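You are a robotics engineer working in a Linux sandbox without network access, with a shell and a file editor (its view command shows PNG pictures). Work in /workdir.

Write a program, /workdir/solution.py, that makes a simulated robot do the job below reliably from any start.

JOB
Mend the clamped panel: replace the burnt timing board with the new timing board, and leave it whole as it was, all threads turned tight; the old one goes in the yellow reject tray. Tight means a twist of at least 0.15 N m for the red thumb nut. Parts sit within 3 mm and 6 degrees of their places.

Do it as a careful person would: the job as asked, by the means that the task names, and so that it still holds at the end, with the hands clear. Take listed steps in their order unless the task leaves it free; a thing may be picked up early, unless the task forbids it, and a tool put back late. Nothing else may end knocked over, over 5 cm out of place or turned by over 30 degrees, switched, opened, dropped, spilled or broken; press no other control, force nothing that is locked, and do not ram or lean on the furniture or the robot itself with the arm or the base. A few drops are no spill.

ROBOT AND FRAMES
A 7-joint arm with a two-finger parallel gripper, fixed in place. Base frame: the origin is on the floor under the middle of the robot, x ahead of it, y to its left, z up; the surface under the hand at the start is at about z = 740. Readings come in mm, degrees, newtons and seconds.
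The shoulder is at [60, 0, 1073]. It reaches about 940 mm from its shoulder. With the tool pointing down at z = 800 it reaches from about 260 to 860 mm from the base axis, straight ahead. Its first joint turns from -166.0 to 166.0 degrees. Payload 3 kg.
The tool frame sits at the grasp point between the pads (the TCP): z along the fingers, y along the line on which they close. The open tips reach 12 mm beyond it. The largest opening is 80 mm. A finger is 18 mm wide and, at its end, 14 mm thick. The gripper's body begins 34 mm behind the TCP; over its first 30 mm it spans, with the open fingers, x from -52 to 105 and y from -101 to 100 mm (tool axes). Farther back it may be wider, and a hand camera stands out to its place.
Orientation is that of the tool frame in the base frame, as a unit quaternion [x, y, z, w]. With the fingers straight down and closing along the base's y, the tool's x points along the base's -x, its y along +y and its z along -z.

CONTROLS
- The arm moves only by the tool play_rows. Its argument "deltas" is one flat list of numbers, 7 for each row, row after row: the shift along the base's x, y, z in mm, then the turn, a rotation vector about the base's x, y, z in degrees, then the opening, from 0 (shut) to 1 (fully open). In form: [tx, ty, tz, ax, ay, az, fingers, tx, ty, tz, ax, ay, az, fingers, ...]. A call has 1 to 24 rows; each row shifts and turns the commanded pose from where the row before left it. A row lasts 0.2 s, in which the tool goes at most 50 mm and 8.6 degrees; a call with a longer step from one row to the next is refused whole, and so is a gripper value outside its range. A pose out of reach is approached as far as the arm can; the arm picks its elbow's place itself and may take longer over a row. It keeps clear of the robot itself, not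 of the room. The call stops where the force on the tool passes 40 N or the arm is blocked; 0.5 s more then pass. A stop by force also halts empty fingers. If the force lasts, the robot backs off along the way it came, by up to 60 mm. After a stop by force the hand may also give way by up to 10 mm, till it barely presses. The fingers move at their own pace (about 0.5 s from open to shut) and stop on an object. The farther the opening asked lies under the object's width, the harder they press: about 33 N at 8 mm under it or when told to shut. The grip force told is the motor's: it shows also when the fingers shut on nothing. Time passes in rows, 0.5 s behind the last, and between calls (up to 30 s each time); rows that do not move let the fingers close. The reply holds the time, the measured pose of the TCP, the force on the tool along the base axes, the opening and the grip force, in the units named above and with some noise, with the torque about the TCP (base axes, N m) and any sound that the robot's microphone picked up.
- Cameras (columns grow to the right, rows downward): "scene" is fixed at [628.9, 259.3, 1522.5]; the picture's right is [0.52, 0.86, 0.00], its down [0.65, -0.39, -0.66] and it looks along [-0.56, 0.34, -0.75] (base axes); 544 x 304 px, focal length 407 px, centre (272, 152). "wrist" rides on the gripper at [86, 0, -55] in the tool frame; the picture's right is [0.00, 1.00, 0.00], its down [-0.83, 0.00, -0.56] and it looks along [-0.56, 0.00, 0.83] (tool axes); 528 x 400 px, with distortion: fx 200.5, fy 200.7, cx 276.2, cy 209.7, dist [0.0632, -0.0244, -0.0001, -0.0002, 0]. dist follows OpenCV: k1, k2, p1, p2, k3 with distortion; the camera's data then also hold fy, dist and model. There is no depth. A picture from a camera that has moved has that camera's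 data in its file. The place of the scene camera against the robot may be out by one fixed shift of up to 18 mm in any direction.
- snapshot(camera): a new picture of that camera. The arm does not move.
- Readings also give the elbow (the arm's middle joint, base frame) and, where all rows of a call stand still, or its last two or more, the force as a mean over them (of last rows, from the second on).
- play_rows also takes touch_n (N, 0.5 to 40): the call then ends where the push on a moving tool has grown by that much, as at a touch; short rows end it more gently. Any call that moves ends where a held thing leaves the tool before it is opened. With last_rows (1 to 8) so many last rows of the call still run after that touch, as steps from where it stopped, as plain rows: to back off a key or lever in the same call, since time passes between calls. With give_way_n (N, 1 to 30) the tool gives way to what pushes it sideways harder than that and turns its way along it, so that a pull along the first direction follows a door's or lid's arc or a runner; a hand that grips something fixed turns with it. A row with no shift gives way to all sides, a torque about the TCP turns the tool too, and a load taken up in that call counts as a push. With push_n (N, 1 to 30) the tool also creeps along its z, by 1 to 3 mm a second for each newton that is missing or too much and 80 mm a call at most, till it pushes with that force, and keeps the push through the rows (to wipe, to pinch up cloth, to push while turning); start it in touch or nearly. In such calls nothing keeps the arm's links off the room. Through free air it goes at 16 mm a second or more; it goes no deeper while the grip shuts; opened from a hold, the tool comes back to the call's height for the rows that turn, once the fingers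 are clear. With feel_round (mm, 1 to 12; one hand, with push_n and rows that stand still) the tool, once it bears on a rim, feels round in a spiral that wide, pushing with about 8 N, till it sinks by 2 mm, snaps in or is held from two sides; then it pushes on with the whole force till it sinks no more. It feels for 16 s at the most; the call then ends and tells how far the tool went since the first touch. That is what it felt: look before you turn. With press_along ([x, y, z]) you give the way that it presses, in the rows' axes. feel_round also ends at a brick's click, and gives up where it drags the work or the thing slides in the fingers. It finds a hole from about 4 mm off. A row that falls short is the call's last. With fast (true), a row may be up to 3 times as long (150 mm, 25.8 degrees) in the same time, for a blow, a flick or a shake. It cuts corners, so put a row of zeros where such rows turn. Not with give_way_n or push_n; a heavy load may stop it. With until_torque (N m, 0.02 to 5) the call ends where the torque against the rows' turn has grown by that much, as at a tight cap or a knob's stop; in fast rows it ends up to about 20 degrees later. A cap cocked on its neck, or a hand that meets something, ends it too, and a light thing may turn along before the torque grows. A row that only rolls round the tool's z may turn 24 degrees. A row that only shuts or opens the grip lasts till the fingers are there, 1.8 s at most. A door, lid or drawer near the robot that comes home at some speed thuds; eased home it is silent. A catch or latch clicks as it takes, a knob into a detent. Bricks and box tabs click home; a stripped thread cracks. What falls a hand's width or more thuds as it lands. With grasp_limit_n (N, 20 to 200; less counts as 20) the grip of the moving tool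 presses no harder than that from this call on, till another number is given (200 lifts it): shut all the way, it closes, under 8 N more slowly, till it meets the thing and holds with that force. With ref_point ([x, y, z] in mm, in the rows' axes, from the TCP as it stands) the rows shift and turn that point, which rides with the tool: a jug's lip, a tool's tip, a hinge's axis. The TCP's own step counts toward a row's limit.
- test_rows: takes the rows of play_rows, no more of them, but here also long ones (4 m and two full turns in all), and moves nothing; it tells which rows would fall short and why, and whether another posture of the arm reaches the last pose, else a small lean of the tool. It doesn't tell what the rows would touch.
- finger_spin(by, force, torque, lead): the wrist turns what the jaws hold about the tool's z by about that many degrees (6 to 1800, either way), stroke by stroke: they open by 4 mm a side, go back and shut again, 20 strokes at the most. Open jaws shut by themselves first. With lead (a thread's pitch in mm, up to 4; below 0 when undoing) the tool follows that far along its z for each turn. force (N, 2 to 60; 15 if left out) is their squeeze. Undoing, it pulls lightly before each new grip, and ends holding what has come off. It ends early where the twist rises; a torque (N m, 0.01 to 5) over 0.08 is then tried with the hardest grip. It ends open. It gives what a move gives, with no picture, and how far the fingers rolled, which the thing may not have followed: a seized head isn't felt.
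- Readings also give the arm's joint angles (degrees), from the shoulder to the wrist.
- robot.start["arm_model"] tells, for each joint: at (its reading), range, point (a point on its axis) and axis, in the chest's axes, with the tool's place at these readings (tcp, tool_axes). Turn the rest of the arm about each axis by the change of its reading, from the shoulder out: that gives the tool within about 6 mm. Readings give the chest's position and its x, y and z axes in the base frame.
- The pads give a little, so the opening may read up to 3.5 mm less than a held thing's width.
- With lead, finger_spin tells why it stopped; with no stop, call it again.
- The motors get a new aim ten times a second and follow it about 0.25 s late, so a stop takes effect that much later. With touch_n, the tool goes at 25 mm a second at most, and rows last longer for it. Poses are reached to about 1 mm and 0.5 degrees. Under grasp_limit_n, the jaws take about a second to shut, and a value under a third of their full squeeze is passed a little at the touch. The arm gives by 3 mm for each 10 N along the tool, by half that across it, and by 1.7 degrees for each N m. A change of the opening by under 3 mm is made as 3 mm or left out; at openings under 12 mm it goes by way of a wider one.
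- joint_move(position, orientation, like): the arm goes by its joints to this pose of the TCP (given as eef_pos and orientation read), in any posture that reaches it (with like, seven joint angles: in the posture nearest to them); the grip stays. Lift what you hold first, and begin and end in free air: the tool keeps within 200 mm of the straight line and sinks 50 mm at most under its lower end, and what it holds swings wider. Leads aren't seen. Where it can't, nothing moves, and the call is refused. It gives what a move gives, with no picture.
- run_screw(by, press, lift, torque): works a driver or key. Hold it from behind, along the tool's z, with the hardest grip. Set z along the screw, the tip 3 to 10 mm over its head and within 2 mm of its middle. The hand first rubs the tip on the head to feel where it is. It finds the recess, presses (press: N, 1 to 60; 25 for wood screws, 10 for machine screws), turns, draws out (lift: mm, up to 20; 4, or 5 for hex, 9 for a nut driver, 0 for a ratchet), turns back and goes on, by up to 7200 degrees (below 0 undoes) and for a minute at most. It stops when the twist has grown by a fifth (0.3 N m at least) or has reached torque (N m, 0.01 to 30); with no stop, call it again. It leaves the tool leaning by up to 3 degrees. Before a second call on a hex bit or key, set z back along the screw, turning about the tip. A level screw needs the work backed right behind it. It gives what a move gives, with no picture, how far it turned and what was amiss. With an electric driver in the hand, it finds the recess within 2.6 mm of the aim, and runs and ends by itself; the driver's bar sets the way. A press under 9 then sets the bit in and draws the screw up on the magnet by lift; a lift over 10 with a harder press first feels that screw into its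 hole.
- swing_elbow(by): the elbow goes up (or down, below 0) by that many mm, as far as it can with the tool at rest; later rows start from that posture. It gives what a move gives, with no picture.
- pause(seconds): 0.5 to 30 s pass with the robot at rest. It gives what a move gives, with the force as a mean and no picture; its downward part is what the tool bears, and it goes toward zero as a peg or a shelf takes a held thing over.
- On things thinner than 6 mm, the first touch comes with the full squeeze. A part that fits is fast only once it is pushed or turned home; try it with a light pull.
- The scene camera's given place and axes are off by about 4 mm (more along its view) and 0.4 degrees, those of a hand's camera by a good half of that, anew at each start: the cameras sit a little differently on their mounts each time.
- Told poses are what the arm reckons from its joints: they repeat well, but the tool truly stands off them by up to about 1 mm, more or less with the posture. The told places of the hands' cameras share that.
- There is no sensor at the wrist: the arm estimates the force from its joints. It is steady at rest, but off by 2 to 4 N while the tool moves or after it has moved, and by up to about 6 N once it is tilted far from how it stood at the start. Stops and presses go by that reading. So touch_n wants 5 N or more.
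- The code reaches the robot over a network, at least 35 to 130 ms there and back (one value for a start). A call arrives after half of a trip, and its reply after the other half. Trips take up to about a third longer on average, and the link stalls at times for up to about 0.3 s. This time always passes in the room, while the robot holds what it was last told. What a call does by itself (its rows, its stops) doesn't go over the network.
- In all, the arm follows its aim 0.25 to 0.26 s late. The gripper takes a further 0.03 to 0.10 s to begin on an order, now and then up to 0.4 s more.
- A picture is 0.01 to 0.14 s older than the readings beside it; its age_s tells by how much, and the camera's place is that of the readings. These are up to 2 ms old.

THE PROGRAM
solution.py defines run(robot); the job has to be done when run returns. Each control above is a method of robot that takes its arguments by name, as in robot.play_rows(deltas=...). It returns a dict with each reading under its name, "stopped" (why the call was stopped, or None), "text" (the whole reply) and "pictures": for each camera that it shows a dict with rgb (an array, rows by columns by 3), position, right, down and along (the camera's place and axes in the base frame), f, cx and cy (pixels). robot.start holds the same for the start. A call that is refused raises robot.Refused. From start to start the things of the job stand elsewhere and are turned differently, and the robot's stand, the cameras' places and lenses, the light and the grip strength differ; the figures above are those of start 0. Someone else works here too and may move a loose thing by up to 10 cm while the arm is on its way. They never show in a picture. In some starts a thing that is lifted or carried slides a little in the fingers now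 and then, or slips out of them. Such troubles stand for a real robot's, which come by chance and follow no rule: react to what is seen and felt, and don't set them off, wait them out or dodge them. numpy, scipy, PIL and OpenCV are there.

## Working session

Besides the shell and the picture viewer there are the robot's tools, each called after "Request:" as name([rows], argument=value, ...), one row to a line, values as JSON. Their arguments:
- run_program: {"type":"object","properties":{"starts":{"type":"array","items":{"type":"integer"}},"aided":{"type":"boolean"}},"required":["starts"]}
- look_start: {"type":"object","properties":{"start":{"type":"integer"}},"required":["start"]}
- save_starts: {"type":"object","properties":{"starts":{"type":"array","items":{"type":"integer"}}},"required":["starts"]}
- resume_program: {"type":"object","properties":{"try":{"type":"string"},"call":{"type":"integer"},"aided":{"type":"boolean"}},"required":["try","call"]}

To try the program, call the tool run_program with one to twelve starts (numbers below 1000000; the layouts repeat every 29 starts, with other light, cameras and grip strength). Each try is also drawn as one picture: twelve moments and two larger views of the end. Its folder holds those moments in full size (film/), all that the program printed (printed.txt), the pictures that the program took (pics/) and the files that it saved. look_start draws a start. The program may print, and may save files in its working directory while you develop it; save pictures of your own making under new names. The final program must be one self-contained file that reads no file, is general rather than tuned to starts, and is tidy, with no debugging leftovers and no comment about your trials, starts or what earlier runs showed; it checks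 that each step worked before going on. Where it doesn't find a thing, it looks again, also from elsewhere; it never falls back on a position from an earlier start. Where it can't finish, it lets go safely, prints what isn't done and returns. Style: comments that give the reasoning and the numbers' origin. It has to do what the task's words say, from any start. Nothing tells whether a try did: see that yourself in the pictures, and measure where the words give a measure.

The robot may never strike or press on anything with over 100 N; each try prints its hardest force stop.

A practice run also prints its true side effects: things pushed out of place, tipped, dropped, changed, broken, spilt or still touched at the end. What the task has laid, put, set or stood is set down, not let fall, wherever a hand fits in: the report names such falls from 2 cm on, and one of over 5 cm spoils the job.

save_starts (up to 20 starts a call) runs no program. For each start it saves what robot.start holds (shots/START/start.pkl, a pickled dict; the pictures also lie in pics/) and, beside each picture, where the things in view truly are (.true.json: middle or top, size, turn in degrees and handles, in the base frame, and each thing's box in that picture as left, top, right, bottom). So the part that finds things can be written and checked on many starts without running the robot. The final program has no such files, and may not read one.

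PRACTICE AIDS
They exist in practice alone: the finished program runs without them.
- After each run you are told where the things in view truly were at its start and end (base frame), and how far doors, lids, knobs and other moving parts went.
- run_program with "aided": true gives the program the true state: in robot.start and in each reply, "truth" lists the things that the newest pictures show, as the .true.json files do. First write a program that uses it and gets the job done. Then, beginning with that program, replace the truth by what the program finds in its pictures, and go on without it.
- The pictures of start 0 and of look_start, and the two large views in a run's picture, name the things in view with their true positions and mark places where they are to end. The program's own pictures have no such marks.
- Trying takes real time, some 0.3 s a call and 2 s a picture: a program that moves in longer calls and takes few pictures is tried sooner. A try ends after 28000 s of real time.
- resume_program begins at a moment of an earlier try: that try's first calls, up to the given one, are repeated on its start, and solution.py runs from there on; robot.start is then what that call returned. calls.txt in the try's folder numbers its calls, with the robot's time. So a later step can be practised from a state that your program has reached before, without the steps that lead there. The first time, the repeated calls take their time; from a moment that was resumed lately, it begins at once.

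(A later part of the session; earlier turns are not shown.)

```bash
cd /workdir; cat src/d_cell.py
```

```text
# ---------------------------------------------------------------- seeing

BENCH_Z = 740.0      # as told; the panel's survey measures it
CARRY_HEIGHT = 38.0  # over the bench: clears the parked cover (32 mm), and a slip falls little
# How a fallen part may lie: higher or lower than thought (mm), rolled or pitched (degrees).
LIES = [(0, 0, 0), (14, 0, 0), (-14, 0, 0), (5, 0, 16), (5, 0, -16), (5, 22, 0), (5, -22, 0)]


def guess_panel(view):
    """The best match of a picture's coloured spots with the clamps, nuts and strip: (score, frame)."""
    def spots(colour, height):
        mask = (coloured(view.rgb, colour) & (view.clear > 0)).astype(np.uint8)
        _, _, stats, centres = cv2.connectedComponentsWithStats(mask)
        areas = stats[:, cv2.CC_STAT_AREA]
        largest = [i for i in np.argsort(-areas) if i and areas[i] > 4][:25]
        return view.on_level(centres[largest], BENCH_Z + height) @ [1, 1j, 0]

    # Places are complex numbers here, so that a turn and a scale make one factor.
    orange, red, green = spots("orange", 18), spots("red", 58), spots("green", 32)
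    clamps = np.array(CLAMPS) @ [1, 1j]
    marks = [(clamps, orange), (STUD_X * np.array(SIDES), red), (84 * np.array(SIDES) - 55j, green)]
    best = (0.0, None)
    for first, second in itertools.permutations(orange, 2):
        for one, other in itertools.combinations(clamps, 2):
            factor = (second - first) / (other - one)
            if not 0.88 < abs(factor) < 1.12:
                continue
            origin = first - factor * one
            misses = np.concatenate([abs((origin + factor * model)[:, None] - seen).min(1)
                                     for model, seen in marks if len(seen)])
            score = np.sum(np.clip(1.3 - misses / 25, 0, 1))
            if score > best[0]:
                best = (score, pose(origin.real, origin.imag, BENCH_Z, np.angle(factor, deg=True)))
    return best


class Cell:
    """The robot with what it knows of the bench: the panel's frame and the loose parts."""

    def __init__(self, robot, parts):
        self.robot, self.arm, self.parts = robot, Arm(robot), parts
        self.camera_in_tool = inverse(self.arm.tool) @ camera_of(robot.start["pictures"]["wrist"])
        self.mount = np.zeros(6)
        self.panel = None
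        self.held = None     # the part in the fingers,
        self.grasp = None    # how it was taken,
        self.in_hand = None  # its frame in the tool's,
        self.sight = None    # and that frame as the hand's camera makes it out

    def look(self):
        """A picture from the hand. Its place is taken from the tool's pose, since the place told
        with it stands half a millimetre off that, and it is the tool that has to get to things."""
        picture, tool = self.robot.snapshot(camera="wrist")["pictures"]["wrist"], self.arm.tool
        return View(picture, tool @ self.camera_in_tool, self.mount, tool, self.arm.width)

    def over(self, x, y, z, yaw=FRONT):
        """The tool pointing down at a place in the panel's frame; the camera is on the side `yaw`."""
        return self.panel @ pose(x, y, z, yaw) @ DOWN

    # ------------------------------------------------------------ room

    def ground(self, points, margin, without=()):
        """The height of the highest known thing within `margin` of each point."""
        heights = np.full(len(points), self.panel[2, 3])
        things = [(part.frame, part.blocks) for part in self.parts
                  if part.frame is not None and part is not self.held and part not in without]
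        for frame, blocks in [(self.panel, PANEL_BLOCKS)] + things:
            local = place(inverse(pose(*frame[:3, 3], yaw_of(frame))), points)[:, :2]
            for block in blocks:
                near = np.all(abs(local - block[:2]) < np.divide(block[2:4], 2) + margin, 1)
                heights[near] = np.maximum(heights[near], place(frame, corners(block))[:, 2].max())
        return heights

    def clearance(self, tool, opening, margin=1.5, without=()):
        """How far the hand in that pose is over everything else."""
        points = place(tool, hand_points(opening))
        return np.min(points[:, 2] - self.ground(points, margin, without))

    def raised(self, tool):
        """That pose, lifted as far as is needed for the hand and its load to move about there."""
        points = hand_points(self.arm.width if self.held else max(self.arm.width, self.arm.opening))
        if self.held:
            points = np.vstack([points, place(self.in_hand, self.held.points())])
        points = place(tool, points)
        floor = np.maximum(self.ground(points, 14) + 6, self.panel[2, 3] + CARRY_HEIGHT)
        return lifted(tool, max(0, np.max(floor - points[:, 2])))

    def travel(self, target):
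        """Goes up, across as low as is clear, and down to the target."""
        arm = self.arm
        pace = 25.0 if self.held else 42.0
        for _ in range(3):
            way = arm.way_to(target, 0.8 * pace)
            heights = np.array([self.raised(frame)[2, 3] for frame in way])
            # Each step is as high as its neighbours need, which covers the stretch between them.
            heights = np.max([heights, np.r_[heights[1:], 0], np.r_[0, heights[:-1]]], 0)
            for frame, height in zip(way, heights):
                frame[2, 3] = height
            first = [way[0], None] if heights[0] > arm.aim[2, 3] + 1 else []
            last = [None, target] if heights[-1] > target[2, 3] + 1 else []
            if not arm.follow(first + way[1:] + last + [None], pace):
                return
            arm.shift(25)
            arm.raise_elbow()
        raise Mishap("the arm didn't get there")

    def look_from(self, tool):
        self.travel(self.raised(self.arm.within_reach(tool)))
        return self.look()

    # ------------------------------------------------------------ the panel

    def search_views(self):
        """Pictures of the room: those of the start, then from the hand, turned and swung round."""
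        arm = self.arm
        scene = self.robot.start["pictures"]["scene"]
        yield View(scene, camera_of(scene))
        yield self.look()
        x, y, z = arm.tool[:3, 3]
        for swing in (0, 40, -40):
            for turn in (0, 60, -60):
                outward = np.degrees(np.arctan2(y, x)) + 180 + turn
                tool = pose(yaw=swing) @ pose(x, y, max(z, BENCH_Z + 320), outward) @ DOWN
                arm.follow(arm.way_to(tool, 40))
                yield self.look()

    def find_panel(self, outlines):
        """Finds the panel by its colours and makes sure of it from close by."""
        arm = self.arm
        arm.raise_elbow()
        for view in self.search_views():
            score, self.panel = guess_panel(view)
            if score < 4.2:  # of 8 marks; two of them match by construction
                continue
            # Across at the present height, since nothing is known of the bench yet.
            height = max(arm.aim[2, 3] - BENCH_Z, 260)
            arm.follow(arm.way_to(arm.within_reach(self.over(0, -110, height)), 40))
            score, self.panel = guess_panel(self.look())
            if score < 5.5:
                continue
            view = self.look_from(self.over(0, -60, 180))
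            score, self.panel = guess_panel(view)
            if score >= 5.5:
                self.panel, share, _ = fit([view], outlines, self.panel, (8, 8, 8, 0.3, 0.3, 3), (10, 7, 4, 3))
                if share > 0.4:
                    return view
            arm.shift(height - 180, 45)
        raise GiveUp("the panel wasn't found")

    def survey(self, outlines, first_view):
        """Fits the panel and the hand camera's mount together. Views from half a turn round tell
        the one from the other, except in height: a touch on the heat sink settles that."""
        spots = [(-15, -25, 115, -135), (0, -10, 105, -90), (10, -20, 115, -45), (20, -15, 110, 0),
                 (15, 0, 120, 45)]
        views = [first_view] + [self.look_from(self.over(*spot)) for spot in spots]
        self.panel, share, self.mount = fit(views, outlines, self.panel, (5, 5, 5, 0.1, 0.1, 1),
                                            (8, 8, 6, 4, 3, 2.5), (2, 2, 2, 0.3, 0.3, 0.3))
        if share < 0.45:
            raise Mishap("the panel doesn't look as it should")
        expected = self.over(0, -12, 65 + FINGER_TIP)
        self.arm.opening = 0
        self.travel(lifted(expected, 12))
        error = self.arm.feel(expected, 10, 1.5)
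        if abs(error) > 7:
            raise Mishap("the cover isn't where it was seen")
        self.panel[2, 3] += error
        self.mount[:3] += views[-1].told[2, :3] * error
        self.arm.shift(15)
        self.arm.opening = 40

    def bare_bench(self, frame, half_x, half_y, cell):
        """A map of where the bench before the panel is bare, round a frame that lies on it."""
        view = self.look_from(self.over(0, -125, 190))
        if self.held:
            view.blank(place(self.arm.tool @ self.in_hand, self.held.corners()))
        rgb, seen = view.from_above(frame, half_x, half_y, cell)
        points = place(frame, grid(half_x, half_y, cell))
        seen &= self.ground(points.reshape(-1, 3), 3).reshape(seen.shape) <= self.panel[2, 3]
        # Bare bench has the colour of the strip just before the panel, in light or shade, and
        # hangs together with it; the bench's edge and all things on it differ.
        x, y, _ = np.moveaxis(place(inverse(self.panel), points), -1, 0)
        strip = seen & (abs(x) < 120) & (y > -150) & (y < -112)
        rgb = cv2.GaussianBlur(rgb, (0, 0), 0.8)
        value = rgb.sum(-1)
        shares = rgb / (value[..., None] + 1)
        bare = (seen & (abs(shares - np.median(shares[strip], 0)).max(-1) < 0.025)
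                & (value > 0.3 * np.median(value[strip])))
        bare = cv2.morphologyEx(bare.astype(np.uint8), cv2.MORPH_OPEN, np.ones((3, 3), np.uint8))
        labels = cv2.connectedComponents(bare, connectivity=4)[1]
        return bare * np.isin(labels, labels[strip & (bare > 0)])

    # ------------------------------------------------------------ loose parts

    def candidates(self, view, part, radius):
        """Level frames at which the picture has a patch of the part's colour and size."""
        colour, middle, length, width, direction = part.patch
        search = copy.copy(view)
        search.clear = view.clear.copy()
        for other in self.parts:
            if other is not part and other.frame is not None and other.patch[0] == colour:
                search.blank(place(other.frame, other.corners()))
        for block in PANEL_COLOURS.get(colour, []):
            search.blank(place(self.panel, corners(block, block[4] - 8)))
        for patch in patches(search, pose(*place(part.frame, middle)), colour, length, width, radius, 3):
            for turn in (0, 90, 180, 270)[:part.period // 90 or 1]:
                if turn % 180 == 0 or length < 1.5 * width:
                    yield patch @ pose(yaw=turn - direction) @ pose(*-np.array(middle))

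    def taken(self, frame, part):
        """Whether a like part is known to lie at that frame."""
        return any(other is not part and other.frame is not None and other.patch == part.patch
                   and np.linalg.norm(other.frame[:3, 3] - frame[:3, 3]) < 12 for other in self.parts)

    def recognise(self, view, part, radius):
        """Finds a part in one picture, at its last known place or within `radius` of it."""
        if self.held and self.held is not part:
            view.blank(place(self.arm.tool @ self.in_hand, self.held.corners()))
        for guess in [part.frame] + ([] if part.home is None else [self.panel @ part.home]):
            frame, share, _ = fit([view], part.outlines, guess, (4, 4, 1.5, 3, 3, 5))
            if (share > GOOD_FIT + 0.05 and np.linalg.norm(between(guess, frame)[:3]) < 6
                    and not self.taken(frame, part)):
                return frame
        fits = []
        for guess in self.candidates(view, part, radius):
            middle = place(guess, part.patch[1])
            sight = (view.camera[:3, 3] - middle) / (view.camera[2, 3] - middle[2])
            for rise, roll, pitch in LIES:
                lean = moved(np.eye(4), [0, 0, 0, roll, pitch, 0])
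                start = pose(*middle + rise * sight, yaw_of(guess)) @ lean @ pose(*-np.array(part.patch[1]))
                frame, share, _ = fit([view], part.outlines, start, (8, 8, 8, 8, 8, 10), (9, 6, 4, 2.5))
                fits.append((frame, share))
                if share > 0.8 or (share < 0.2 and rise == roll == pitch == 0):
                    break
        # A lean can soak up a poor edge, so it has to earn its place: a hundredth for each degree.
        frame, share = max(fits, key=lambda found: found[1] - 0.01 * tilt_of(found[0]), default=(None, 0))
        return frame if share > GOOD_FIT else None

    def best_grasp(self, part):
        """The best way to take a part as it lies: the grasp and the tool's pose.

        A lean under 5 degrees is left to the pads, since it is hardly more than the fit's scatter.
        """
        upright = pose(yaw=yaw_of(part.frame if part.period else self.panel))[:3, :3]
        if tilt_of(part.frame) > 5:
            upright = Rotation.align_vectors(part.frame[:3, 2], [0, 0, 1])[0].as_matrix() @ upright
        ways = []
        for order, grasp in enumerate(part.grasps):
            for turn in range(0, 360, part.period or 15):
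                tool = pose(yaw=turn) @ grasp.tool
                tool[:3, 3] = place(part.frame, tool[:3, 3])
                tool[:3, :3] = upright @ tool[:3, :3]
                overlap = max(0, -self.clearance(tool, grasp.opening, without=[part]) - 1)
                failures = sum(np.linalg.norm(tool[:3, 3] - other[:3, 3]) < 5
                               and abs(wrap(yaw_of(tool) - yaw_of(other), 180)) < 35 for other in part.failed)
                off = abs(wrap(yaw_of(tool) - yaw_of(self.panel) - part.facing))
                cost = 200 * order + off + 1000 * overlap + 500 * failures + 20 * self.arm.strain(tool)
                ways.append((cost, grasp, tool))
        return min(ways, key=lambda way: way[0])[1:]

    def vantage(self, part, height):
        """A pose from which the camera looks nearly straight down on a part, past the fingers."""
        yaw = yaw_of(self.best_grasp(part)[1]) if part.grasps else yaw_of(self.panel) + part.facing
        return pose(*place(part.frame, part.patch[1]), yaw) @ pose(-42, 0, height) @ DOWN

    def locate(self, part):
        """Finds a part anew from close by; where it isn't there, from higher up and from the sides."""
        close = 30 + 0.45 * part.patch[2]
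        searches = [(0, 0, 0, 120), (150, 0, 0, 200), (150, -60, 110, 260), (150, -60, -110, 260),
                    (230, 90, 0, 320)]
        for height, x, y, radius in searches[part.astray:]:
            if height:
                frame = self.recognise(self.look_from(self.vantage(part, height) @ pose(x, y)), part, radius)
                if frame is None:
                    continue
                part.frame = frame
            for _ in range(3):
                view = self.look_from(self.vantage(part, close))
                frame = self.recognise(view, part, 120)
                if frame is None:
                    break
                shift, part.frame = part.apart(part.frame, frame), frame
                if shift < 15:
                    part.astray = False
                    return view
        raise GiveUp(f"the {part.name} wasn't found")


# ---------------------------------------------------------------- handling

class Handler(Cell):
    """Takes parts up and lays them down."""

    def pick(self, part, first):
        """Takes a part from where it was found in the picture `first`, and lifts it clear."""
        arm = self.arm
        # A second picture from just over it gives its height and lean, and shows it is still there.
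        grasp, near, _ = self.go_over(part)
        second = self.look()
        if fit([second], part.outlines, part.frame, (1.5, 1.5, 1.5, 1, 1, 2), (4, 2.5))[1] < GOOD_FIT - 0.15:
            raise Mishap(f"the {part.name} has moved")
        part.frame = fit([first, second], part.outlines, part.frame, (2, 2, 1, 3, 3, 2), (4, 2.5))[0]
        grasp, near, tool = self.go_over(part)
        arm.settle(near)
        part.failed.append(tool)
        if arm.feel(tool, 4 * grasp.by_touch, 1.5 if grasp.by_touch else 3, tool[:3, 2]) > 2.5:
            raise Mishap("the fingers came down on something")
        if grasp.by_touch:
            arm.follow([arm.aim @ pose(z=-0.4)])
        self.close_on(part, grasp)
        part.failed.clear()
        self.draw_off()

    def go_over(self, part):
        """Brings the open hand over a part. Gives the grasp, the pose in which the fingertips are
        5 mm over the part, and the pose in which it is taken."""
        grasp, tool = self.best_grasp(part)
        near = tool @ pose(z=grasp.tool[2, 3] - part.top - FINGER_TIP - 5)
        way = between(self.arm.aim, self.raised(near))
        if grasp.opening != self.arm.opening or abs(way).max() > 4:
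            self.arm.opening = grasp.opening
            self.travel(self.raised(near))
        return grasp, near, tool

    def close_on(self, part, grasp):
        """Shuts the fingers, and notes how the part sits in them."""
        arm = self.arm
        offset = place(inverse(arm.tool), part.frame[:3, 3])
        arm.fingers(0)
        if abs(arm.width - grasp.width) > 2.6:
            raise Mishap(f"the fingers shut at {arm.width:.0f} mm")
        arm.held_width = grasp.width
        self.held, self.grasp = part, grasp
        self.in_hand = inverse(grasp.tool)  # the pads have squared it
        self.in_hand[[0, 2], 3] = offset[[0, 2]]
        view = self.look()
        seen = fit([view], part.outlines, view.tool @ self.in_hand, (1.5, 1.5, 0.5, 1, 1, 2))[0]
        self.sight = inverse(view.tool) @ seen
        # Seen from the hand, a small part's lean and its place along the line of sight are vague.
        # There the view from above counts, and later pictures only show whether it has slid.
        if part.small:
            self.in_hand[1, 3] = self.sight[1, 3]
        else:
            self.in_hand = self.sight

    def draw_off(self):
        """Lifts the held part straight up, clear of the studs or sockets."""
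        arm = self.arm
        height = self.raised(arm.aim)[2, 3]
        if all(arm.shift(height - arm.aim[2, 3], 4, touch_n=14) for _ in range(4)):
            self.let_go()
            raise Mishap("the part is stuck")

    def check_hold(self):
        """Looks how the held part sits now. Gives the picture, and how far the part may be from
        where it is thought to be in the hand (mm). A large part's slide is measured and allowed for."""
        part, view = self.held, self.look()
        slack = (1.5, 1.5, 0.5, 1, 1, 2) if part.small else (3, 3, 3, 5, 5, 5)
        seen, share, _ = fit([view], part.outlines, view.tool @ self.sight, slack, (9, 6, 4, 2.5))
        sight = inverse(view.tool) @ seen
        if share < GOOD_FIT - 0.15:
            return view, np.inf
        if not part.small:
            self.in_hand = self.sight = sight
        return view, part.apart(sight, self.sight)

    def tool_for(self, frame):
        """The tool's pose that brings the held part to a frame; a round part leaves the turn free."""
        if not self.held.period:
            return frame @ DOWN @ pose(*-self.in_hand[:3, 3])
        tools = [frame @ pose(yaw=turn) @ inverse(self.in_hand) for turn in range(0, 360, self.held.period)]
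        return min(tools, key=lambda tool: abs(wrap(yaw_of(tool) - yaw_of(frame @ self.grasp.tool))))

    def let_go(self, opening=None):
        """Opens, and rises straight up from the part."""
        arm, part = self.arm, self.held
        part.frame = arm.tool @ self.in_hand
        arm.fingers(opening or self.grasp.opening)
        self.held = None
        arm.shift(part.top + FINGER_TIP - self.grasp.tool[2, 3] + 20)

    def set_down(self, frame, early=8.0):
        """Lays the held part at a level frame; false where it bears more than `early` mm too soon."""
        tool = self.tool_for(frame)
        self.travel(self.raised(tool))
        if self.arm.feel(tool, 6, 4) > early:
            self.arm.shift(15)
            return False
        self.let_go()
        return True

    def free_spots(self, part):
        """Up to three frames on the bare bench with room for a part and the fingers."""
        cell, half_x, half_y, area = 2.0, 330, 90, self.panel @ pose(0, -190)
        bare = self.bare_bench(area, half_x, half_y, cell)
        # The part with its open fingers, and 7 mm round them, has to lie on bare bench.
        yaw = part.facing - yaw_of(part.grasps[0].tool)
        outline = [part.points()]
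        for grasp in (part.grasps[0], self.grasp if self.held else self.best_grasp(part)[0]):
            hand = hand_points(grasp.opening)
            outline.append(place(grasp.tool, hand[hand[:, 2] > -10]))
        outline = place(pose(yaw=yaw), np.vstack(outline))[:, :2]
        low, high = outline.min(0) - 7, outline.max(0) + 7
        size, anchor = np.ceil((high - low) / cell).astype(int), (-low / cell).astype(int)
        fits = cv2.erode(bare, np.ones(size[::-1], np.uint8), anchor=anchor.tolist(), borderValue=0) > 0
        places = place(area, grid(half_x, half_y, cell)[fits])
        spots = []
        for i in np.argsort(np.linalg.norm(places - place(self.panel, (*part.parking, 0)), axis=1)):
            frame = pose(*places[i], yaw_of(self.panel) + yaw)
            body = place(frame @ grasp.tool, hand[hand[:, 2] <= -10])
            if (all(np.linalg.norm(places[i] - spot[:3, 3]) > 35 for spot in spots)
                    and np.all(body[:, 2] > self.ground(body, 5)) and self.arm.strain(frame @ grasp.tool) < 1):
                spots.append(frame)
                if len(spots) == 3:
                    break
        return spots

    def park(self, spots):
        """Lays the held part on one of these spots. One that hangs askew touches down sooner."""
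        name = self.held.name
        if not any(self.set_down(spot, early) for early in (8, 20) for spot in spots):
            raise GiveUp(f"the {name} can't be laid down")

    def room_for(self, part):
        spots = self.free_spots(part)
        if not spots:
            raise GiveUp(f"there is no room to lay the {part.name} down")
        return spots

    def on_bench(self, part):
        """Whether a part lies flat on the bench."""
        return part.frame[2, 3] < self.panel[2, 3] + 3 and tilt_of(part.frame) < 6

    def fetch(self, part, view):
        """Picks a part up. Small parts that leave the fingers no way to it are moved aside first."""
        for other in self.parts:
            grasp, tool = self.best_grasp(part)
            alone = [third for third in self.parts if third is not other]
            if (other is not part and other.small and self.on_bench(other)
                    and self.clearance(tool, grasp.opening, without=alone)
                    < min(-1, self.clearance(tool, grasp.opening, without=self.parts))):
                spots = self.room_for(other)
                self.pick(other, self.locate(other))
                self.park(spots)
                view = self.locate(part)
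        self.pick(part, view)
```

```bash
cd /workdir; cat src/e_job.py
```

```text
# ---------------------------------------------------------------- the job

PITCH = 0.8     # mm a turn, of the studs' thread
STROKE = 90.0   # degrees; farther round, a finger would meet the heat sink
LEAD_IN = 5.0   # mm over its seat, where a nut rests on the thread's start
THREAD = 24     # strokes from there to the seat
TIGHT = 0.3     # N m: twice what is asked, since the torque reading scatters by 0.1
POSTURE = (0.5, 0.5, 0.3, 0.05, 0.05, 0.15)  # how far the panel seems to move with the arm's posture


class Repair(Handler):
    """Takes the panel apart and builds it up again round the new board.

    Each step starts from where the parts were last seen, so it can be begun again after a mishap.
    """

    def __init__(self, robot):
        self.nuts = [thumb_nut("right thumb nut", 1, (20, -135)), thumb_nut("left thumb nut", -1, (20, -215))]
        self.links = [cable_link("right cable link", 1), cable_link("left cable link", -1)]
        self.cover, self.tray = shield_cover(), reject_tray()
        self.old_board = timing_board("burnt timing board", "green", FRONT)
        self.new_board = timing_board("new timing board", "blue", RIGHT)
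        super().__init__(robot, self.nuts + self.links + [self.cover, self.tray, self.old_board, self.new_board])

    def steps(self):
        return ([("find the panel and the parts", self.take_stock)]
                + [(f"take off the {nut.name}", partial(self.remove_nut, nut)) for nut in self.nuts]
                + [(f"take off the {part.name}", partial(self.remove, part)) for part in [self.cover] + self.links]
                + [("lay the burnt board in the reject tray", self.reject_board),
                   ("fit the new timing board", self.fit_board)]
                + [(f"plug in the {link.name}", partial(self.fit_link, link)) for link in self.links[::-1]]
                + [("put the shield cover on", self.fit_cover)]
                + [(f"tighten the {nut.name}", partial(self.fit_nut, nut)) for nut in self.nuts[::-1]])

    def take_stock(self):
        outlines = PANEL_OUTLINES + [ring(STUD_X * side, 0, 64, 12.5, "red", 24, wall=None) for side in SIDES]
        view = self.find_panel(outlines)
        for part in self.nuts + [self.cover]:
            part.frame = self.panel @ part.home
        self.survey(outlines, view)
        for part in self.nuts + self.links + [self.cover, self.old_board]:
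            part.frame = self.panel @ part.home
        self.discover(self.new_board, 18)  # it lies on a rest that high
        self.discover(self.tray, 0)

    def discover(self, part, height):
        """Looks for a part on the bench round the panel."""
        for x, y in ((170, -140), (300, -140), (-170, -140), (0, -200), (-300, -140)):
            view = self.look_from(self.over(x, y, 210))
            part.frame = self.panel @ pose(x, y + 60, height)
            part.frame = self.recognise(view, part, 280)
            if part.frame is not None:
                return
        raise GiveUp(f"the {part.name} wasn't found")

    def off_home(self, part):
        return part.apart(part.frame, self.panel @ part.home)

    # ------------------------------------------------------------ turning a nut

    def on_stud(self, nut):
        x, y, z = place(inverse(self.panel @ nut.home), nut.frame[:3, 3])
        return np.hypot(x, y) < 2.5 and z < LEAD_IN + 3 and tilt_of(nut.frame) < 8

    def reach_for(self, nut, way):
        """Sets the open fingers round a nut on its stud, for a stroke (way 1 undoes, -1 does up)."""
        arm, grasp = self.arm, nut.grasps[0]
        rise = np.clip(nut.frame[2, 3] - (self.panel @ nut.home)[2, 3], 0, LEAD_IN)
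        tool = self.panel @ nut.home @ pose(0, 0, rise, -way * STROKE / 2) @ grasp.tool
        arm.opening = grasp.opening
        self.travel(lifted(tool, 20))
        arm.settle(lifted(tool, 20))
        if arm.feel(tool) > 2.5:
            raise Mishap("the fingers came down on something")
        self.held, self.grasp, self.in_hand = nut, grasp, inverse(grasp.tool)

    def stroke(self, way, rows=4, **options):
        """Shuts on the nut and turns it, following its thread. Tells whether the turn was stopped."""
        arm = self.arm
        arm.held_width = None
        row = np.array([0, 0, PITCH / 360, 0, 0, 1]) * way * STROKE / rows
        stopped = arm.play([STILL] + [row] * rows, [0] * (rows + 1), **options)
        if abs(arm.width - self.grasp.width) > 3:
            raise Mishap("the nut isn't between the fingers")
        return stopped

    def stroke_back(self, way):
        """Opens and rolls the hand back to the start of a stroke."""
        turn = wrap(yaw_of(self.panel) - way * STROKE / 2 - yaw_of(self.arm.aim))
        self.arm.play([STILL] + [[0, 0, 0, 0, 0, turn / 4]] * 4, [self.grasp.opening] * 5)

    def comes_loose(self):
        """A light pull: 3 mm up make 10 N at the most, and a nut on its thread doesn't follow."""
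        arm = self.arm
        height = arm.tool[2, 3]
        arm.play([[0, 0, 1.5, 0, 0, 0]] * 2 + [STILL] * 2)
        if arm.tool[2, 3] - height > 1.8:
            return True
        arm.shift(-3)
        return False

    # ------------------------------------------------------------ taking apart

    def remove(self, part):
        if not self.on_bench(part):
            spots = self.room_for(part)
            self.fetch(part, self.locate(part))
            self.park(spots)

    def remove_nut(self, nut):
        if not self.on_stud(nut):
            return self.remove(nut)
        spots = self.room_for(nut)
        self.reach_for(nut, 1)
        for count in range(2 * THREAD):
            self.stroke(1)
            if count % 4 == 0 and self.comes_loose():
                break
            self.stroke_back(1)
        else:
            self.let_go()
            raise GiveUp(f"the {nut.name} doesn't come off")
        nut.frame = self.arm.tool @ self.in_hand
        self.close_on(nut, self.grasp)
        self.draw_off()
        self.park(spots)

    def in_tray(self):
        local = place(inverse(self.tray.frame) @ self.old_board.frame, self.old_board.corners())
        return bool(np.all(abs(local[:, :2]) < (56, 78)) and local[:, 2].max() < 20)

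    def tray_spot(self):
        """Where the held board is laid: lengthwise in the tray's middle, if the arm reaches that."""
        floor = pose(*self.tray.frame[:2, 3], self.panel[2, 3] + 4, yaw_of(self.tray.frame))
        options = []
        for aside, turn in itertools.product((0, -15, 15), (90, 270)):
            spot = floor @ pose(aside, 0, 0, turn) @ pose(0, 10)
            tool = self.tool_for(spot)
            off = abs(wrap(yaw_of(tool) - yaw_of(self.panel) + 20))
            options.append((self.arm.strain(tool) + 0.2 * abs(aside) + 0.01 * off, spot))
        return min(options, key=lambda option: option[0])[1]

    def reject_board(self):
        board, tray = self.old_board, self.tray
        self.locate(tray)
        if self.in_tray():
            return
        self.fetch(board, self.locate(board))
        for attempt in range(5):
            self.travel(self.raised(self.tool_for(self.tray_spot())))
            # The tray is loose too, so it is looked at once more from over it.
            before, frame = tray.frame, self.recognise(self.check_hold()[0], tray, 140)
            if frame is None:
                self.locate(tray)
            else:
                tray.frame = frame
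            if tray.apart(before, tray.frame) < 10 and self.set_down(self.tray_spot(), 8 + 2 * attempt):
                break
        else:
            raise Mishap("the burnt board doesn't go into the tray")
        self.locate(board)
        if not self.in_tray():
            raise Mishap("the burnt board doesn't lie in the tray")

    # ------------------------------------------------------------ building up

    def line_up(self, home, height):
        """Holds the part that high over its place. The part and the panel are taken from one and
        the same picture, so that the arm's own errors drop out. Gives the tool's pose at home."""
        part = self.held
        self.travel(lifted(self.tool_for(self.panel @ home), height))
        view, doubt = self.check_hold()
        if doubt > 1.2:  # the fit scatters by 0.4 mm
            raise Mishap(f"the {part.name} has slid in the fingers")
        view.blank(place(view.tool @ self.in_hand, part.corners()))
        return self.tool_for(fit([view], PANEL_OUTLINES, self.panel, POSTURE, (4, 2.5))[0] @ home)

    def insert(self, home, height, spread, goes_in):
        """Tries the held part at its place, and then `spread` mm off it all round."""
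        arm = self.arm
        ring_of_tries = [spread * np.exp(1j * np.radians(angle)) for angle in (0, 180, 60, 240, 120, 300)]
        for offset in [0j] + ring_of_tries:
            tool = moved(self.line_up(home, height), [offset.real, offset.imag, 0, 0, 0, 0])
            arm.settle(lifted(tool, height))
            if goes_in(tool):
                return
            arm.shift(tool[2, 3] + height - arm.aim[2, 3], 4)
        raise Mishap(f"the {self.held.name} doesn't go in")

    def sinks(self, depth):
        """The test for a part that goes over the studs: it comes within `depth` of its place."""
        return lambda tool: self.arm.feel(tool, 5) < depth

    def snaps(self, tool):
        """The test for a link: it snaps into its sockets under a straight push."""
        arm = self.arm
        arm.sounds = ""
        if arm.feel(tool, 3, 1.5) < 4 and "snap" not in arm.sounds:
            arm.play([[0, 0, -0.5, 0, 0, 0]] * 24, touch_n=22)
        return "snap" in arm.sounds

    def confirm(self, part, tolerance):
        """Looks whether a part that was just let go sits in its place."""
        part.frame = self.panel @ part.home
        self.locate(part)
        if self.off_home(part) > tolerance:
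            raise Mishap(f"the {part.name} doesn't sit in its place")

    def fit_board(self):
        board = self.new_board
        view = self.locate(board)
        if self.off_home(board) > 2.2:
            self.fetch(board, view)
            # A finger on its edge meets the strip 5 mm early; from there it slides down the studs.
            self.insert(board.home, 35, 1.3, self.sinks(8))
            self.let_go(self.grasp.width + 9)
            self.confirm(board, 2.2)

    def fit_link(self, link):
        self.fetch(link, self.locate(link))
        self.insert(link.home, 8, 1.0, self.snaps)
        self.let_go()
        self.confirm(link, 2.2)

    def fit_cover(self):
        """Till the nuts press it down, the cover leans by 3 degrees: 4 mm at its front edge."""
        cover = self.cover
        view = self.locate(cover)
        if self.off_home(cover) > 5:
            self.fetch(cover, view)
            self.insert(cover.home, 33, 1.3, self.sinks(4))
            self.let_go()
            self.confirm(cover, 5)

    def fit_nut(self, nut):
        arm = self.arm
        view = self.locate(nut)
        if self.on_stud(nut):
            self.reach_for(nut, -1)
        else:
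            self.fetch(nut, view)
            self.insert(nut.home @ pose(0, 0, LEAD_IN, STROKE / 2), 12, 1.3, self.sinks(2.5))
            arm.shift(-1.0)  # a light press lets the thread take
        for count in range(2 * THREAD):
            # The last turn is slower, since a stop takes effect late. A stop counts only if the
            # next, still slower stroke meets it too.
            if self.stroke(-1, 4 if count < THREAD - 3 else 8, until_torque=TIGHT):
                self.stroke_back(-1)
                if self.stroke(-1, 12, until_torque=TIGHT):
                    break
            self.stroke_back(-1)
        else:
            raise Mishap(f"the {nut.name} doesn't get tight")
        self.let_go()
        nut.frame = self.panel @ nut.home
        if count < THREAD - 5:
            self.remove_nut(nut)
            raise Mishap(f"the {nut.name} jammed short of its seat")

    # ------------------------------------------------------------ the whole

    def recover(self):
        """After a mishap: lays down what is still held, or gets clear and finds what was lost."""
        arm, part = self.arm, self.held
        if part and arm.held_width and arm.width > 0.5 * arm.held_width:
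            self.park(self.free_spots(part))
            return
        if part:
            frame = arm.tool @ self.in_hand
            self.held, part.astray = None, True
            height = np.median(self.ground(place(frame, part.points()), 10, [part]))
            part.frame = pose(*frame[:2, 3], height, yaw_of(frame))
        arm.held_width = None
        if arm.opening == 0 and arm.width > 1.5:
            arm.fingers(arm.width + 10)
        arm.shift(50, 10)
        arm.opening = 40
        for part in self.parts:
            if part.astray:
                self.locate(part)

    def attempt(self, name, step):
        for count in range(7):
            try:
                if count:
                    self.recover()
                return step()
            except Mishap as mishap:
                print(f"While trying to {name}: {mishap}.")
        raise GiveUp("it went wrong seven times")

    def let_go_safely(self):
        """Lowers what is still held till it bears on something, opens, and rises."""
        arm = self.arm
        arm.held_width = None
        if self.held and arm.width > 1.5:
            arm.feel(self.over(0, 0, FINGER_TIP))
        arm.fingers(arm.width + 10)
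        arm.shift(60, 10)

    def carry_out(self):
        steps = self.steps()
        try:
            while steps:
                self.attempt(*steps[0])
                print("Done:", steps.pop(0)[0])
            self.arm.shift(120, 40)
        except (GiveUp, self.robot.Refused) as reason:
            self.let_go_safely()
            print(f"Stopped: {reason}. Not done: " + "; ".join(name for name, _ in steps) + ".")


def run(robot):
    Repair(robot).carry_out()
```

```bash
cd /workdir; for s in 1 7 10; do echo == $s; grep SCAN runs/017_start$s/log.txt | cut -c1-330; done; for s in 6 13; do echo == $s; dev/lg 017_start$s | head -24; done
```

```text
== 1
[305 461s] SCAN new timing board (-2.0 0.3):20 (-1.1 0.1):20 (-0.5 -0.4):20 (-0.1 0.3):20 (0.6 0.4):20 (1.8 0.3):29 (2.6 0.3):29 | (0.2 -1.8):28 (0.2 -1.6):20 (0.2 -0.5):20 (-0.0 -0.4):20 (-0.2 1.3):20 (0.2 1.4):21 (0.2 2.8):29 |
[390 559s] SCAN left cable link (-2.7 0.2):1 (-1.9 -0.0):-0 (-1.2 0.0):0 (0.3 0.2):-0 (0.8 -0.4):-0 (1.3 0.1):1 (2.5 0.3):1 | (-0.4 -2.2):1 (0.6 -1.7):-0 (0.1 -0.9):-0 (-0.4 -0.3):-0 (-0.2 1.2):-0 (0.5 2.2):0 (-0.6 2.8):-1 |
[459 643s] SCAN right cable link (-2.5 0.3):1 (-1.3 0.5):-0 (-1.2 0.3):-0 (-0.6 0.1):0 (0.7 0.1):-0 (1.7 -0.1):-0 (2.6 -0.6):1 | (0.6 -2.6):-1 (-0.6 -1.9):1 (-0.5 -1.0):0 (0.4 -0.5):0 (0.1 0.4):-0 (0.3 2.0):0 (0.5 2.4):-0 |
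[541 742s] SCAN shield cover (-0.7 -0.6):18 (-0.1 0.0):19 (0.6 0.0):18 (1.7 0.4):19 (2.6 -0.6):19 (2.1 0.2):19 (3.6 -0.5):20 | (1.5 -2.4):28 (1.6 -2.3):18 (1.3 -1.1):19 (1.4 0.5):19 (1.0 0.7):19 (1.4 0.9):19 (1.3 2.0):28 |
[726 1006s] SCAN right thumb nut (-2.1 -0.3):-1 (-1.4 -0.1):4 (-1.2 -0.3):-2 (-0.2 -0.3):-2 (0.9 -0.2):4 (1.6 0.4):4 (2.8 0.5):4 | (-0.6 -2.3):4 (0.0 -1.8):4 (0.2 -0.4):-2 (0.5 0.5):-2 (-0.3 1.2):-1 (0.0 1.7):5 (0.1 2.7):5 |
[809 1105s] SCAN right thumb nut (-2.0 0.3):5 (-1.9 0.0):5 (-0.8 0.1):-1 (-0.0 0.5):-1 (1.0 0.0):-1 (2.0 0.1):5 (2.1 -0.3):5 | (-0.5 -2.6):5 (0.3 -1.6):5 (-0.1 -0.5):-1 (-0.0 0.2):-1 (-0.4 1.2):-0 (-0.1 1.6):-0 (0.4 1.8):6 |
[899 1206s] SCAN right thumb nut (-2.1 -0.2):6 (-1.9 0.1):5 (-0.8 0.1):-0 (0.0 0.2):-0 (0.8 0.5):-0 (1.0 0.1):6 (2.6 -0.3):6 | (0.3 -2.9):6 (0.0 -1.5):6 (0.0 -0.4):0 (-0.2 -0.5):0 (0.1 0.6):1 (-0.3 1.3):1 (-0.4 2.3):7 |
[975 1293s] SCAN right thumb nut (-2.8 0.1):6 (-1.9 -0.2):6 (-0.9 -0.1):6 (-0.1 -0.5):0 (0.2 0.0):0 (1.1 0.0):1 (2.9 -0.0):7 | (-0.5 -2.2):7 (0.1 -1.4):7 (-0.2 -0.6):1 (-0.6 -0.6):1 (-0.6 0.8):1 (-0.3 1.9):7 (0.0 2.1):7 |
[1047 1377s] SCAN right thumb nut (-2.3 -0.3):6 (-1.7 -0.2):0 (-1.3 -0.1):1 (-0.4 -0.0):1 (1.1 0.1):7 (1.2 -0.4):7 (2.4 -0.1):7 | (0.6 -2.6):7 (-0.1 -1.3):7 (-0.1 -1.0):6 (0.2 -0.2):1 (0.2 0.8):1 (0.2 1.8):7 (0.4 2.8):7 |
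== 7
[313 450s] SCAN new timing board (-2.3 -0.1):29 (-2.0 -0.3):29 (-1.0 0.3):20 (0.5 0.4):20 (1.5 0.4):20 (1.3 0.1):20 (2.4 -0.3):29 | (-0.0 -2.2):29 (0.4 -1.8):20 (-0.2 -1.3):20 (0.5 0.5):19 (0.6 1.3):20 (-0.0 1.4):22 (-0.2 2.5):29 |
[408 564s] SCAN left cable link (-1.9 0.1):1 (-1.2 0.5):-0 (-0.5 0.8):-0 (-0.3 0.4):-0 (0.9 0.4):-0 (1.4 0.6):-0 (2.0 -0.3):0 | (0.4 -2.1):-0 (-0.1 -1.6):1 (0.2 -1.0):-0 (-0.2 0.3):0 (-0.3 1.0):-0 (0.3 1.9):0 (0.3 2.9):-0 |
[502 665s] SCAN right cable link (-1.8 -0.3):1 (-1.9 -0.9):2 (-0.8 -0.2):1 (-0.2 0.1):1 (0.5 0.2):1 (1.3 0.2):1 (2.1 -0.3):1 | (0.4 -2.6):1 (-0.0 -1.4):1 (-0.0 -1.3):1 (0.2 -0.5):1 (0.4 0.3):1 (-0.1 2.0):1 (0.2 2.4):1 |
[580 757s] SCAN shield cover (-0.5 0.3):19 (-0.2 0.1):20 (0.8 0.2):19 (1.7 0.5):19 (2.3 0.6):19 (3.3 -0.3):20 (3.5 -0.5):28 | (1.9 -2.9):28 (2.0 -2.1):19 (1.7 -1.0):19 (1.7 0.6):19 (1.6 0.7):20 (1.3 1.8):19 (1.1 2.0):28 |
[680 861s] SCAN left thumb nut (-2.7 0.1):6 (-1.5 -0.3):6 (-1.1 0.2):-0 (-0.5 0.4):-0 (0.9 0.5):6 (1.5 -0.1):6 (2.7 -0.1):6 | (-0.3 -1.8):6 (0.2 -1.3):-0 (0.6 -1.0):-0 (-0.1 -0.3):0 (0.6 0.9):0 (0.2 2.1):7 (-0.2 3.2):7 |
[830 1065s] SCAN right thumb nut (-2.5 -0.3):5 (-2.0 0.3):-1 (-1.4 -0.3):-0 (-0.3 -0.2):-1 (0.4 -0.5):6 (1.4 0.3):6 (2.8 -0.2):6 | (-0.7 -2.9):5 (-0.2 -1.4):6 (-0.0 -1.4):-0 (-0.4 -0.5):-0 (-0.0 0.3):0 (-0.2 2.0):-0 (0.3 2.2):6 |
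[920 1164s] SCAN right thumb nut (-1.8 -0.2):5 (-1.6 -0.4):-1 (-0.2 0.4):-1 (0.4 -0.3):-0 (0.5 -0.2):-0 (2.0 0.3):6 (1.9 -0.5):6 | (-0.0 -1.9):6 (0.1 -2.0):6 (-0.1 -0.5):-0 (-0.2 -0.3):0 (0.3 0.7):0 (-0.0 1.8):6 (-0.2 1.9):6 |
== 10
[319 475s] SCAN new timing board (-2.2 0.2):29 (-1.4 -0.1):20 (-1.0 0.3):20 (-0.5 -0.1):20 (0.4 0.0):20 (1.0 0.0):20 (2.8 0.1):29 | (-0.5 -2.3):29 (0.0 -1.8):29 (-0.6 -1.0):20 (-0.4 0.4):20 (-0.5 0.4):20 (-0.4 1.7):21 (0.1 2.3):29 |
[412 580s] SCAN left cable link (-2.9 0.1):0 (-1.5 0.5):-0 (-0.6 0.2):0 (0.4 -0.4):0 (0.3 0.1):0 (1.9 0.4):0 (2.2 -0.1):0 | (0.5 -2.7):0 (1.0 -1.2):1 (0.5 -0.7):1 (-0.2 0.2):0 (-0.1 1.3):0 (-0.0 2.0):-0 (-0.2 2.2):0 |
[494 676s] SCAN right cable link (-2.8 0.4):2 (-1.6 -0.2):1 (-1.4 -0.2):1 (-0.0 -0.4):1 (0.9 -0.3):1 (1.2 0.1):3 (2.8 -0.2):2 | (0.6 -2.3):-1 (0.3 -1.5):1 (-0.3 -0.3):1 (-0.0 0.5):1 (0.2 1.4):1 (-0.8 1.9):1 (0.4 2.8):1 |
[577 778s] SCAN shield cover (-1.4 0.2):29 (-0.5 -0.4):19 (0.3 0.6):19 (0.8 0.5):19 (2.0 0.3):19 (3.0 0.1):19 (3.7 0.2):20 | (1.2 -2.1):28 (0.3 -1.3):19 (0.8 -0.8):19 (0.5 0.1):19 (1.1 0.5):19 (0.7 2.3):19 (1.4 3.2):19 |
[663 875s] SCAN left thumb nut (-2.6 -0.3):5 (-2.0 0.6):-1 (-0.9 0.4):-0 (-0.2 -0.1):-0 (0.9 -0.2):6 (1.3 -0.2):6 (2.8 -0.1):6 | (-0.3 -2.5):6 (0.0 -1.5):6 (0.2 -0.8):5 (-0.2 0.1):0 (-0.3 0.8):0 (-0.2 1.7):7 (-0.1 2.9):6 |
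[746 973s] SCAN left thumb nut (-2.9 -0.4):6 (-1.4 -0.3):0 (-0.5 0.3):0 (0.5 0.2):0 (0.4 -0.2):6 (2.0 -0.4):6 (2.2 -0.4):6 | (0.1 -2.2):7 (-0.5 -1.2):1 (-0.5 -0.6):1 (-0.1 0.3):1 (0.1 1.0):1 (-0.0 1.0):1 (-0.2 2.3):7 |
[826 1072s] SCAN left thumb nut (-1.8 -0.0):5 (-1.2 -0.1):5 (-1.1 -0.3):-1 (-0.2 0.2):-1 (0.9 0.1):-1 (1.6 0.1):5 (2.0 0.1):5 | (-0.3 -2.0):5 (0.3 -2.0):5 (-0.4 -0.3):-1 (-0.3 -0.4):-1 (0.1 1.2):-0 (-0.1 1.3):-0 (-0.1 2.9):6 |
[909 1171s] SCAN left thumb nut (-2.7 0.3):6 (-1.3 0.4):6 (-1.3 -0.3):6 (-0.2 -0.5):-0 (0.5 -0.5):0 (2.0 -0.6):0 (2.7 0.1):7 | (0.0 -2.1):6 (-0.1 -1.3):6 (0.3 -0.3):0 (-0.3 0.5):1 (-0.1 1.3):1 (0.4 1.5):1 (0.2 2.8):7 |
[990 1266s] SCAN left thumb nut (-2.0 0.1):7 (-1.7 0.1):7 (-1.0 0.0):1 (0.1 0.1):1 (1.1 -0.2):1 (1.9 -0.1):7 (1.8 -0.1):7 | (-0.2 -2.0):8 (0.4 -1.8):8 (-0.4 -0.5):2 (-0.6 -0.6):2 (-0.1 0.3):2 (-0.1 1.3):2 (0.4 2.5):8 |
[1073 1365s] SCAN left thumb nut (-2.7 0.5):6 (-1.7 -0.3):6 (-1.2 -0.1):6 (0.1 -0.4):0 (0.9 0.0):0 (2.0 -0.0):0 (2.1 -0.4):0 | (-0.1 -2.1):7 (0.4 -2.1):6 (-0.5 -1.0):1 (-0.1 -0.6):1 (-0.1 0.9):1 (-0.3 2.0):7 (-0.2 2.3):7 |
[1157 1464s] SCAN left thumb nut (-2.3 -0.4):6 (-2.1 0.4):6 (-0.5 0.2):0 (0.1 -0.0):0 (0.9 0.3):0 (1.5 -0.1):0 (2.5 0.1):6 | (0.1 -2.8):6 (0.6 -1.7):6 (-0.3 -0.6):1 (-0.2 -0.2):1 (-0.5 1.2):1 (-0.0 1.6):1 (0.1 2.1):7 |
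== 6
[1 1s] elbow [57.7, -42.4, 50.5, 136.4, 32.5, 76.0, 90.9] [-86.8, -113.0, 1341.9] None
[2 5s] . {} p [-20.1, 510.3, 1110.5] F [2.1, 1.0, 0.4] Tz -0.33 w 79.9 [] OUT OF REACH
[4 5s] . {} p [-20.0, 510.4, 1110.4] F [1.9, 1.3, 0.3] Tz -0.33 w 79.9 [] OUT OF REACH
[5 6s] . {} p [-20.0, 510.4, 1111.9] F [2.3, -0.9, -0.7] Tz -0.37 w 79.9 [] OUT OF REACH
[6 7s] elbow [-7.6, -79.2, 63.9, 114.1, 68.5, 108.5, -1.1] [-230.7, 114.0, 1167.9] None
[7 8s] . {} p [-20.0, 510.4, 1111.8] F [2.3, -0.9, -0.5] Tz -0.37 w 79.9 [] OUT OF REACH
[8 9s] . {} p [-20.0, 510.4, 1111.9] F [2.5, -0.8, -0.5] Tz -0.38 w 79.9 [] OUT OF REACH
[9 9s] elbow [-7.6, -79.2, 63.9, 114.1, 68.5, 108.5, -1.1] [-230.7, 114.0, 1167.9] None
[10 10s] . {} p [-20.0, 510.4, 1111.9] F [2.5, -0.7, -0.5] Tz -0.38 w 79.9 [] OUT OF REACH
[11 11s] . {} p [-20.0, 510.4, 1111.9] F [2.4, -0.8, -0.5] Tz -0.38 w 79.9 [] OUT OF REACH
[12 12s] elbow [-7.6, -79.2, 63.9, 114.1, 68.5, 108.5, -1.1] [-230.7, 114.0, 1167.9] None
[12 12s] >>> While trying to find the panel and the parts: the arm didn't get there.
[13 13s] . {} p [-20.0, 510.4, 1111.9] F [2.4, -0.9, -0.6] Tz -0.35 w 79.9 [] OUT OF REACH
[14 14s] elbow [-7.6, -79.2, 63.9, 114.1, 68.5, 108.5, -1.1] [-230.7, 114.0, 1167.9] None
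[15 15s] . {} p [-20.0, 510.4, 1111.9] F [2.4, -0.8, -0.6] Tz -0.39 w 39.9 [] OUT OF REACH
[17 16s] . {} p [-20.0, 510.4, 1111.9] F [2.6, -0.7, -0.6] Tz -0.4 w 39.9 [] OUT OF REACH
[18 16s] . {} p [-20.0, 510.4, 1111.9] F [2.7, -0.7, -0.4] Tz -0.39 w 39.9 [] OUT OF REACH
[19 17s] elbow [-7.6, -79.2, 63.9, 114.1, 68.5, 108.5, -1.1] [-230.7, 114.0, 1167.9] None
[20 18s] . {} p [-20.0, 510.4, 1111.9] F [2.5, -0.7, -0.4] Tz -0.39 w 39.9 [] OUT OF REACH
[21 19s] . {} p [-20.0, 510.4, 1111.9] F [2.6, -0.8, -0.6] Tz -0.38 w 39.9 [] OUT OF REACH
[22 20s] elbow [-7.6, -79.2, 63.9, 114.1, 68.5, 108.5, -1.1] [-230.7, 114.0, 1167.9] None
[23 20s] . {} p [-20.0, 510.4, 1111.9] F [2.3, -0.8, -0.7] Tz -0.36 w 39.9 [] OUT OF REACH
[24 21s] . {} p [-20.0, 510.4, 1111.9] F [2.5, -0.8, -0.6] Tz -0.38 w 39.9 [] OUT OF REACH
[25 22s] elbow [-7.6, -79.2, 63.9, 114.1, 68.5, 108.5, -1.1] [-230.7, 114.0, 1167.9] None
== 13
[1 1s] elbow [82.3, -21.1, 47.9, 136.6, 18.1, 59.1, 118.8] [-9.0, -53.0, 1387.8] None
[2 5s] . {} p [-51.7, 535.9, 1052.2] F [0.7, 2.7, -0.1] Tz -0.19 w 80.0 [] OUT OF REACH
[4 6s] . {} p [-52.3, 535.7, 1052.4] F [0.2, 2.4, -0.5] Tz -0.17 w 80.0 [] OUT OF REACH
[5 7s] . {} p [-52.3, 535.6, 1053.3] F [0.9, 2.9, -1.3] Tz -0.25 w 80.0 [] OUT OF REACH
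[6 8s] elbow [-4.5, -75.9, 73.3, 114.1, 70.2, 98.9, -0.9] [-234.0, 102.0, 1173.1] None
[7 9s] . {} p [-52.3, 535.6, 1053.2] F [1.0, 2.7, -1.2] Tz -0.25 w 80.0 [] OUT OF REACH
[8 9s] . {} p [-52.3, 535.6, 1053.2] F [1.1, 3.0, -1.4] Tz -0.24 w 80.0 [] OUT OF REACH
[9 10s] elbow [-4.5, -75.9, 73.3, 114.1, 70.2, 98.9, -0.9] [-234.0, 102.0, 1173.1] None
[10 11s] . {} p [-52.3, 535.6, 1053.2] F [1.1, 2.8, -1.4] Tz -0.25 w 80.0 [] OUT OF REACH
[11 12s] . {} p [-52.3, 535.6, 1053.2] F [0.9, 2.9, -1.3] Tz -0.25 w 80.0 [] OUT OF REACH
[12 13s] elbow [-4.5, -75.9, 73.3, 114.1, 70.2, 98.9, -0.9] [-234.0, 102.0, 1173.1] None
[12 13s] >>> While trying to find the panel and the parts: the arm didn't get there.
[13 14s] . {} p [-52.4, 535.7, 1055.1] F [2.0, 0.5, -0.3] Tz -0.27 w 80.0 [] OUT OF REACH
[14 14s] elbow [-4.5, -75.8, 73.2, 114.0, 70.1, 99.0, -0.9] [-233.0, 101.8, 1174.1] None
[15 15s] . {} p [-52.4, 535.6, 1055.0] F [2.0, 0.5, 0.0] Tz -0.26 w 40.0 [] OUT OF REACH
[17 16s] . {} p [-52.3, 535.6, 1055.0] F [2.0, 0.5, -0.1] Tz -0.26 w 40.0 [] OUT OF REACH
[18 17s] . {} p [-52.4, 535.7, 1055.0] F [2.1, 0.6, 0.0] Tz -0.27 w 40.0 [] OUT OF REACH
[19 18s] elbow [-4.5, -75.8, 73.2, 114.0, 70.1, 99.0, -0.9] [-233.0, 101.8, 1174.1] None
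[20 19s] . {} p [-52.3, 535.6, 1055.0] F [2.0, 0.5, -0.1] Tz -0.28 w 40.0 [] OUT OF REACH
[21 20s] . {} p [-52.3, 535.6, 1055.0] F [2.2, 0.5, 0.0] Tz -0.27 w 40.0 [] OUT OF REACH
[22 20s] elbow [-4.5, -75.8, 73.2, 114.0, 70.1, 99.0, -0.9] [-233.0, 101.8, 1174.1] None
[23 21s] . {} p [-52.3, 535.6, 1055.0] F [2.0, 0.4, -0.1] Tz -0.27 w 40.0 [] OUT OF REACH
[24 22s] . {} p [-52.3, 535.6, 1055.0] F [2.0, 0.5, 0.0] Tz -0.26 w 40.0 [] OUT OF REACH
[25 23s] elbow [-4.5, -75.8, 73.2, 114.0, 70.1, 99.0, -0.9] [-233.0, 101.8, 1174.1] None
```

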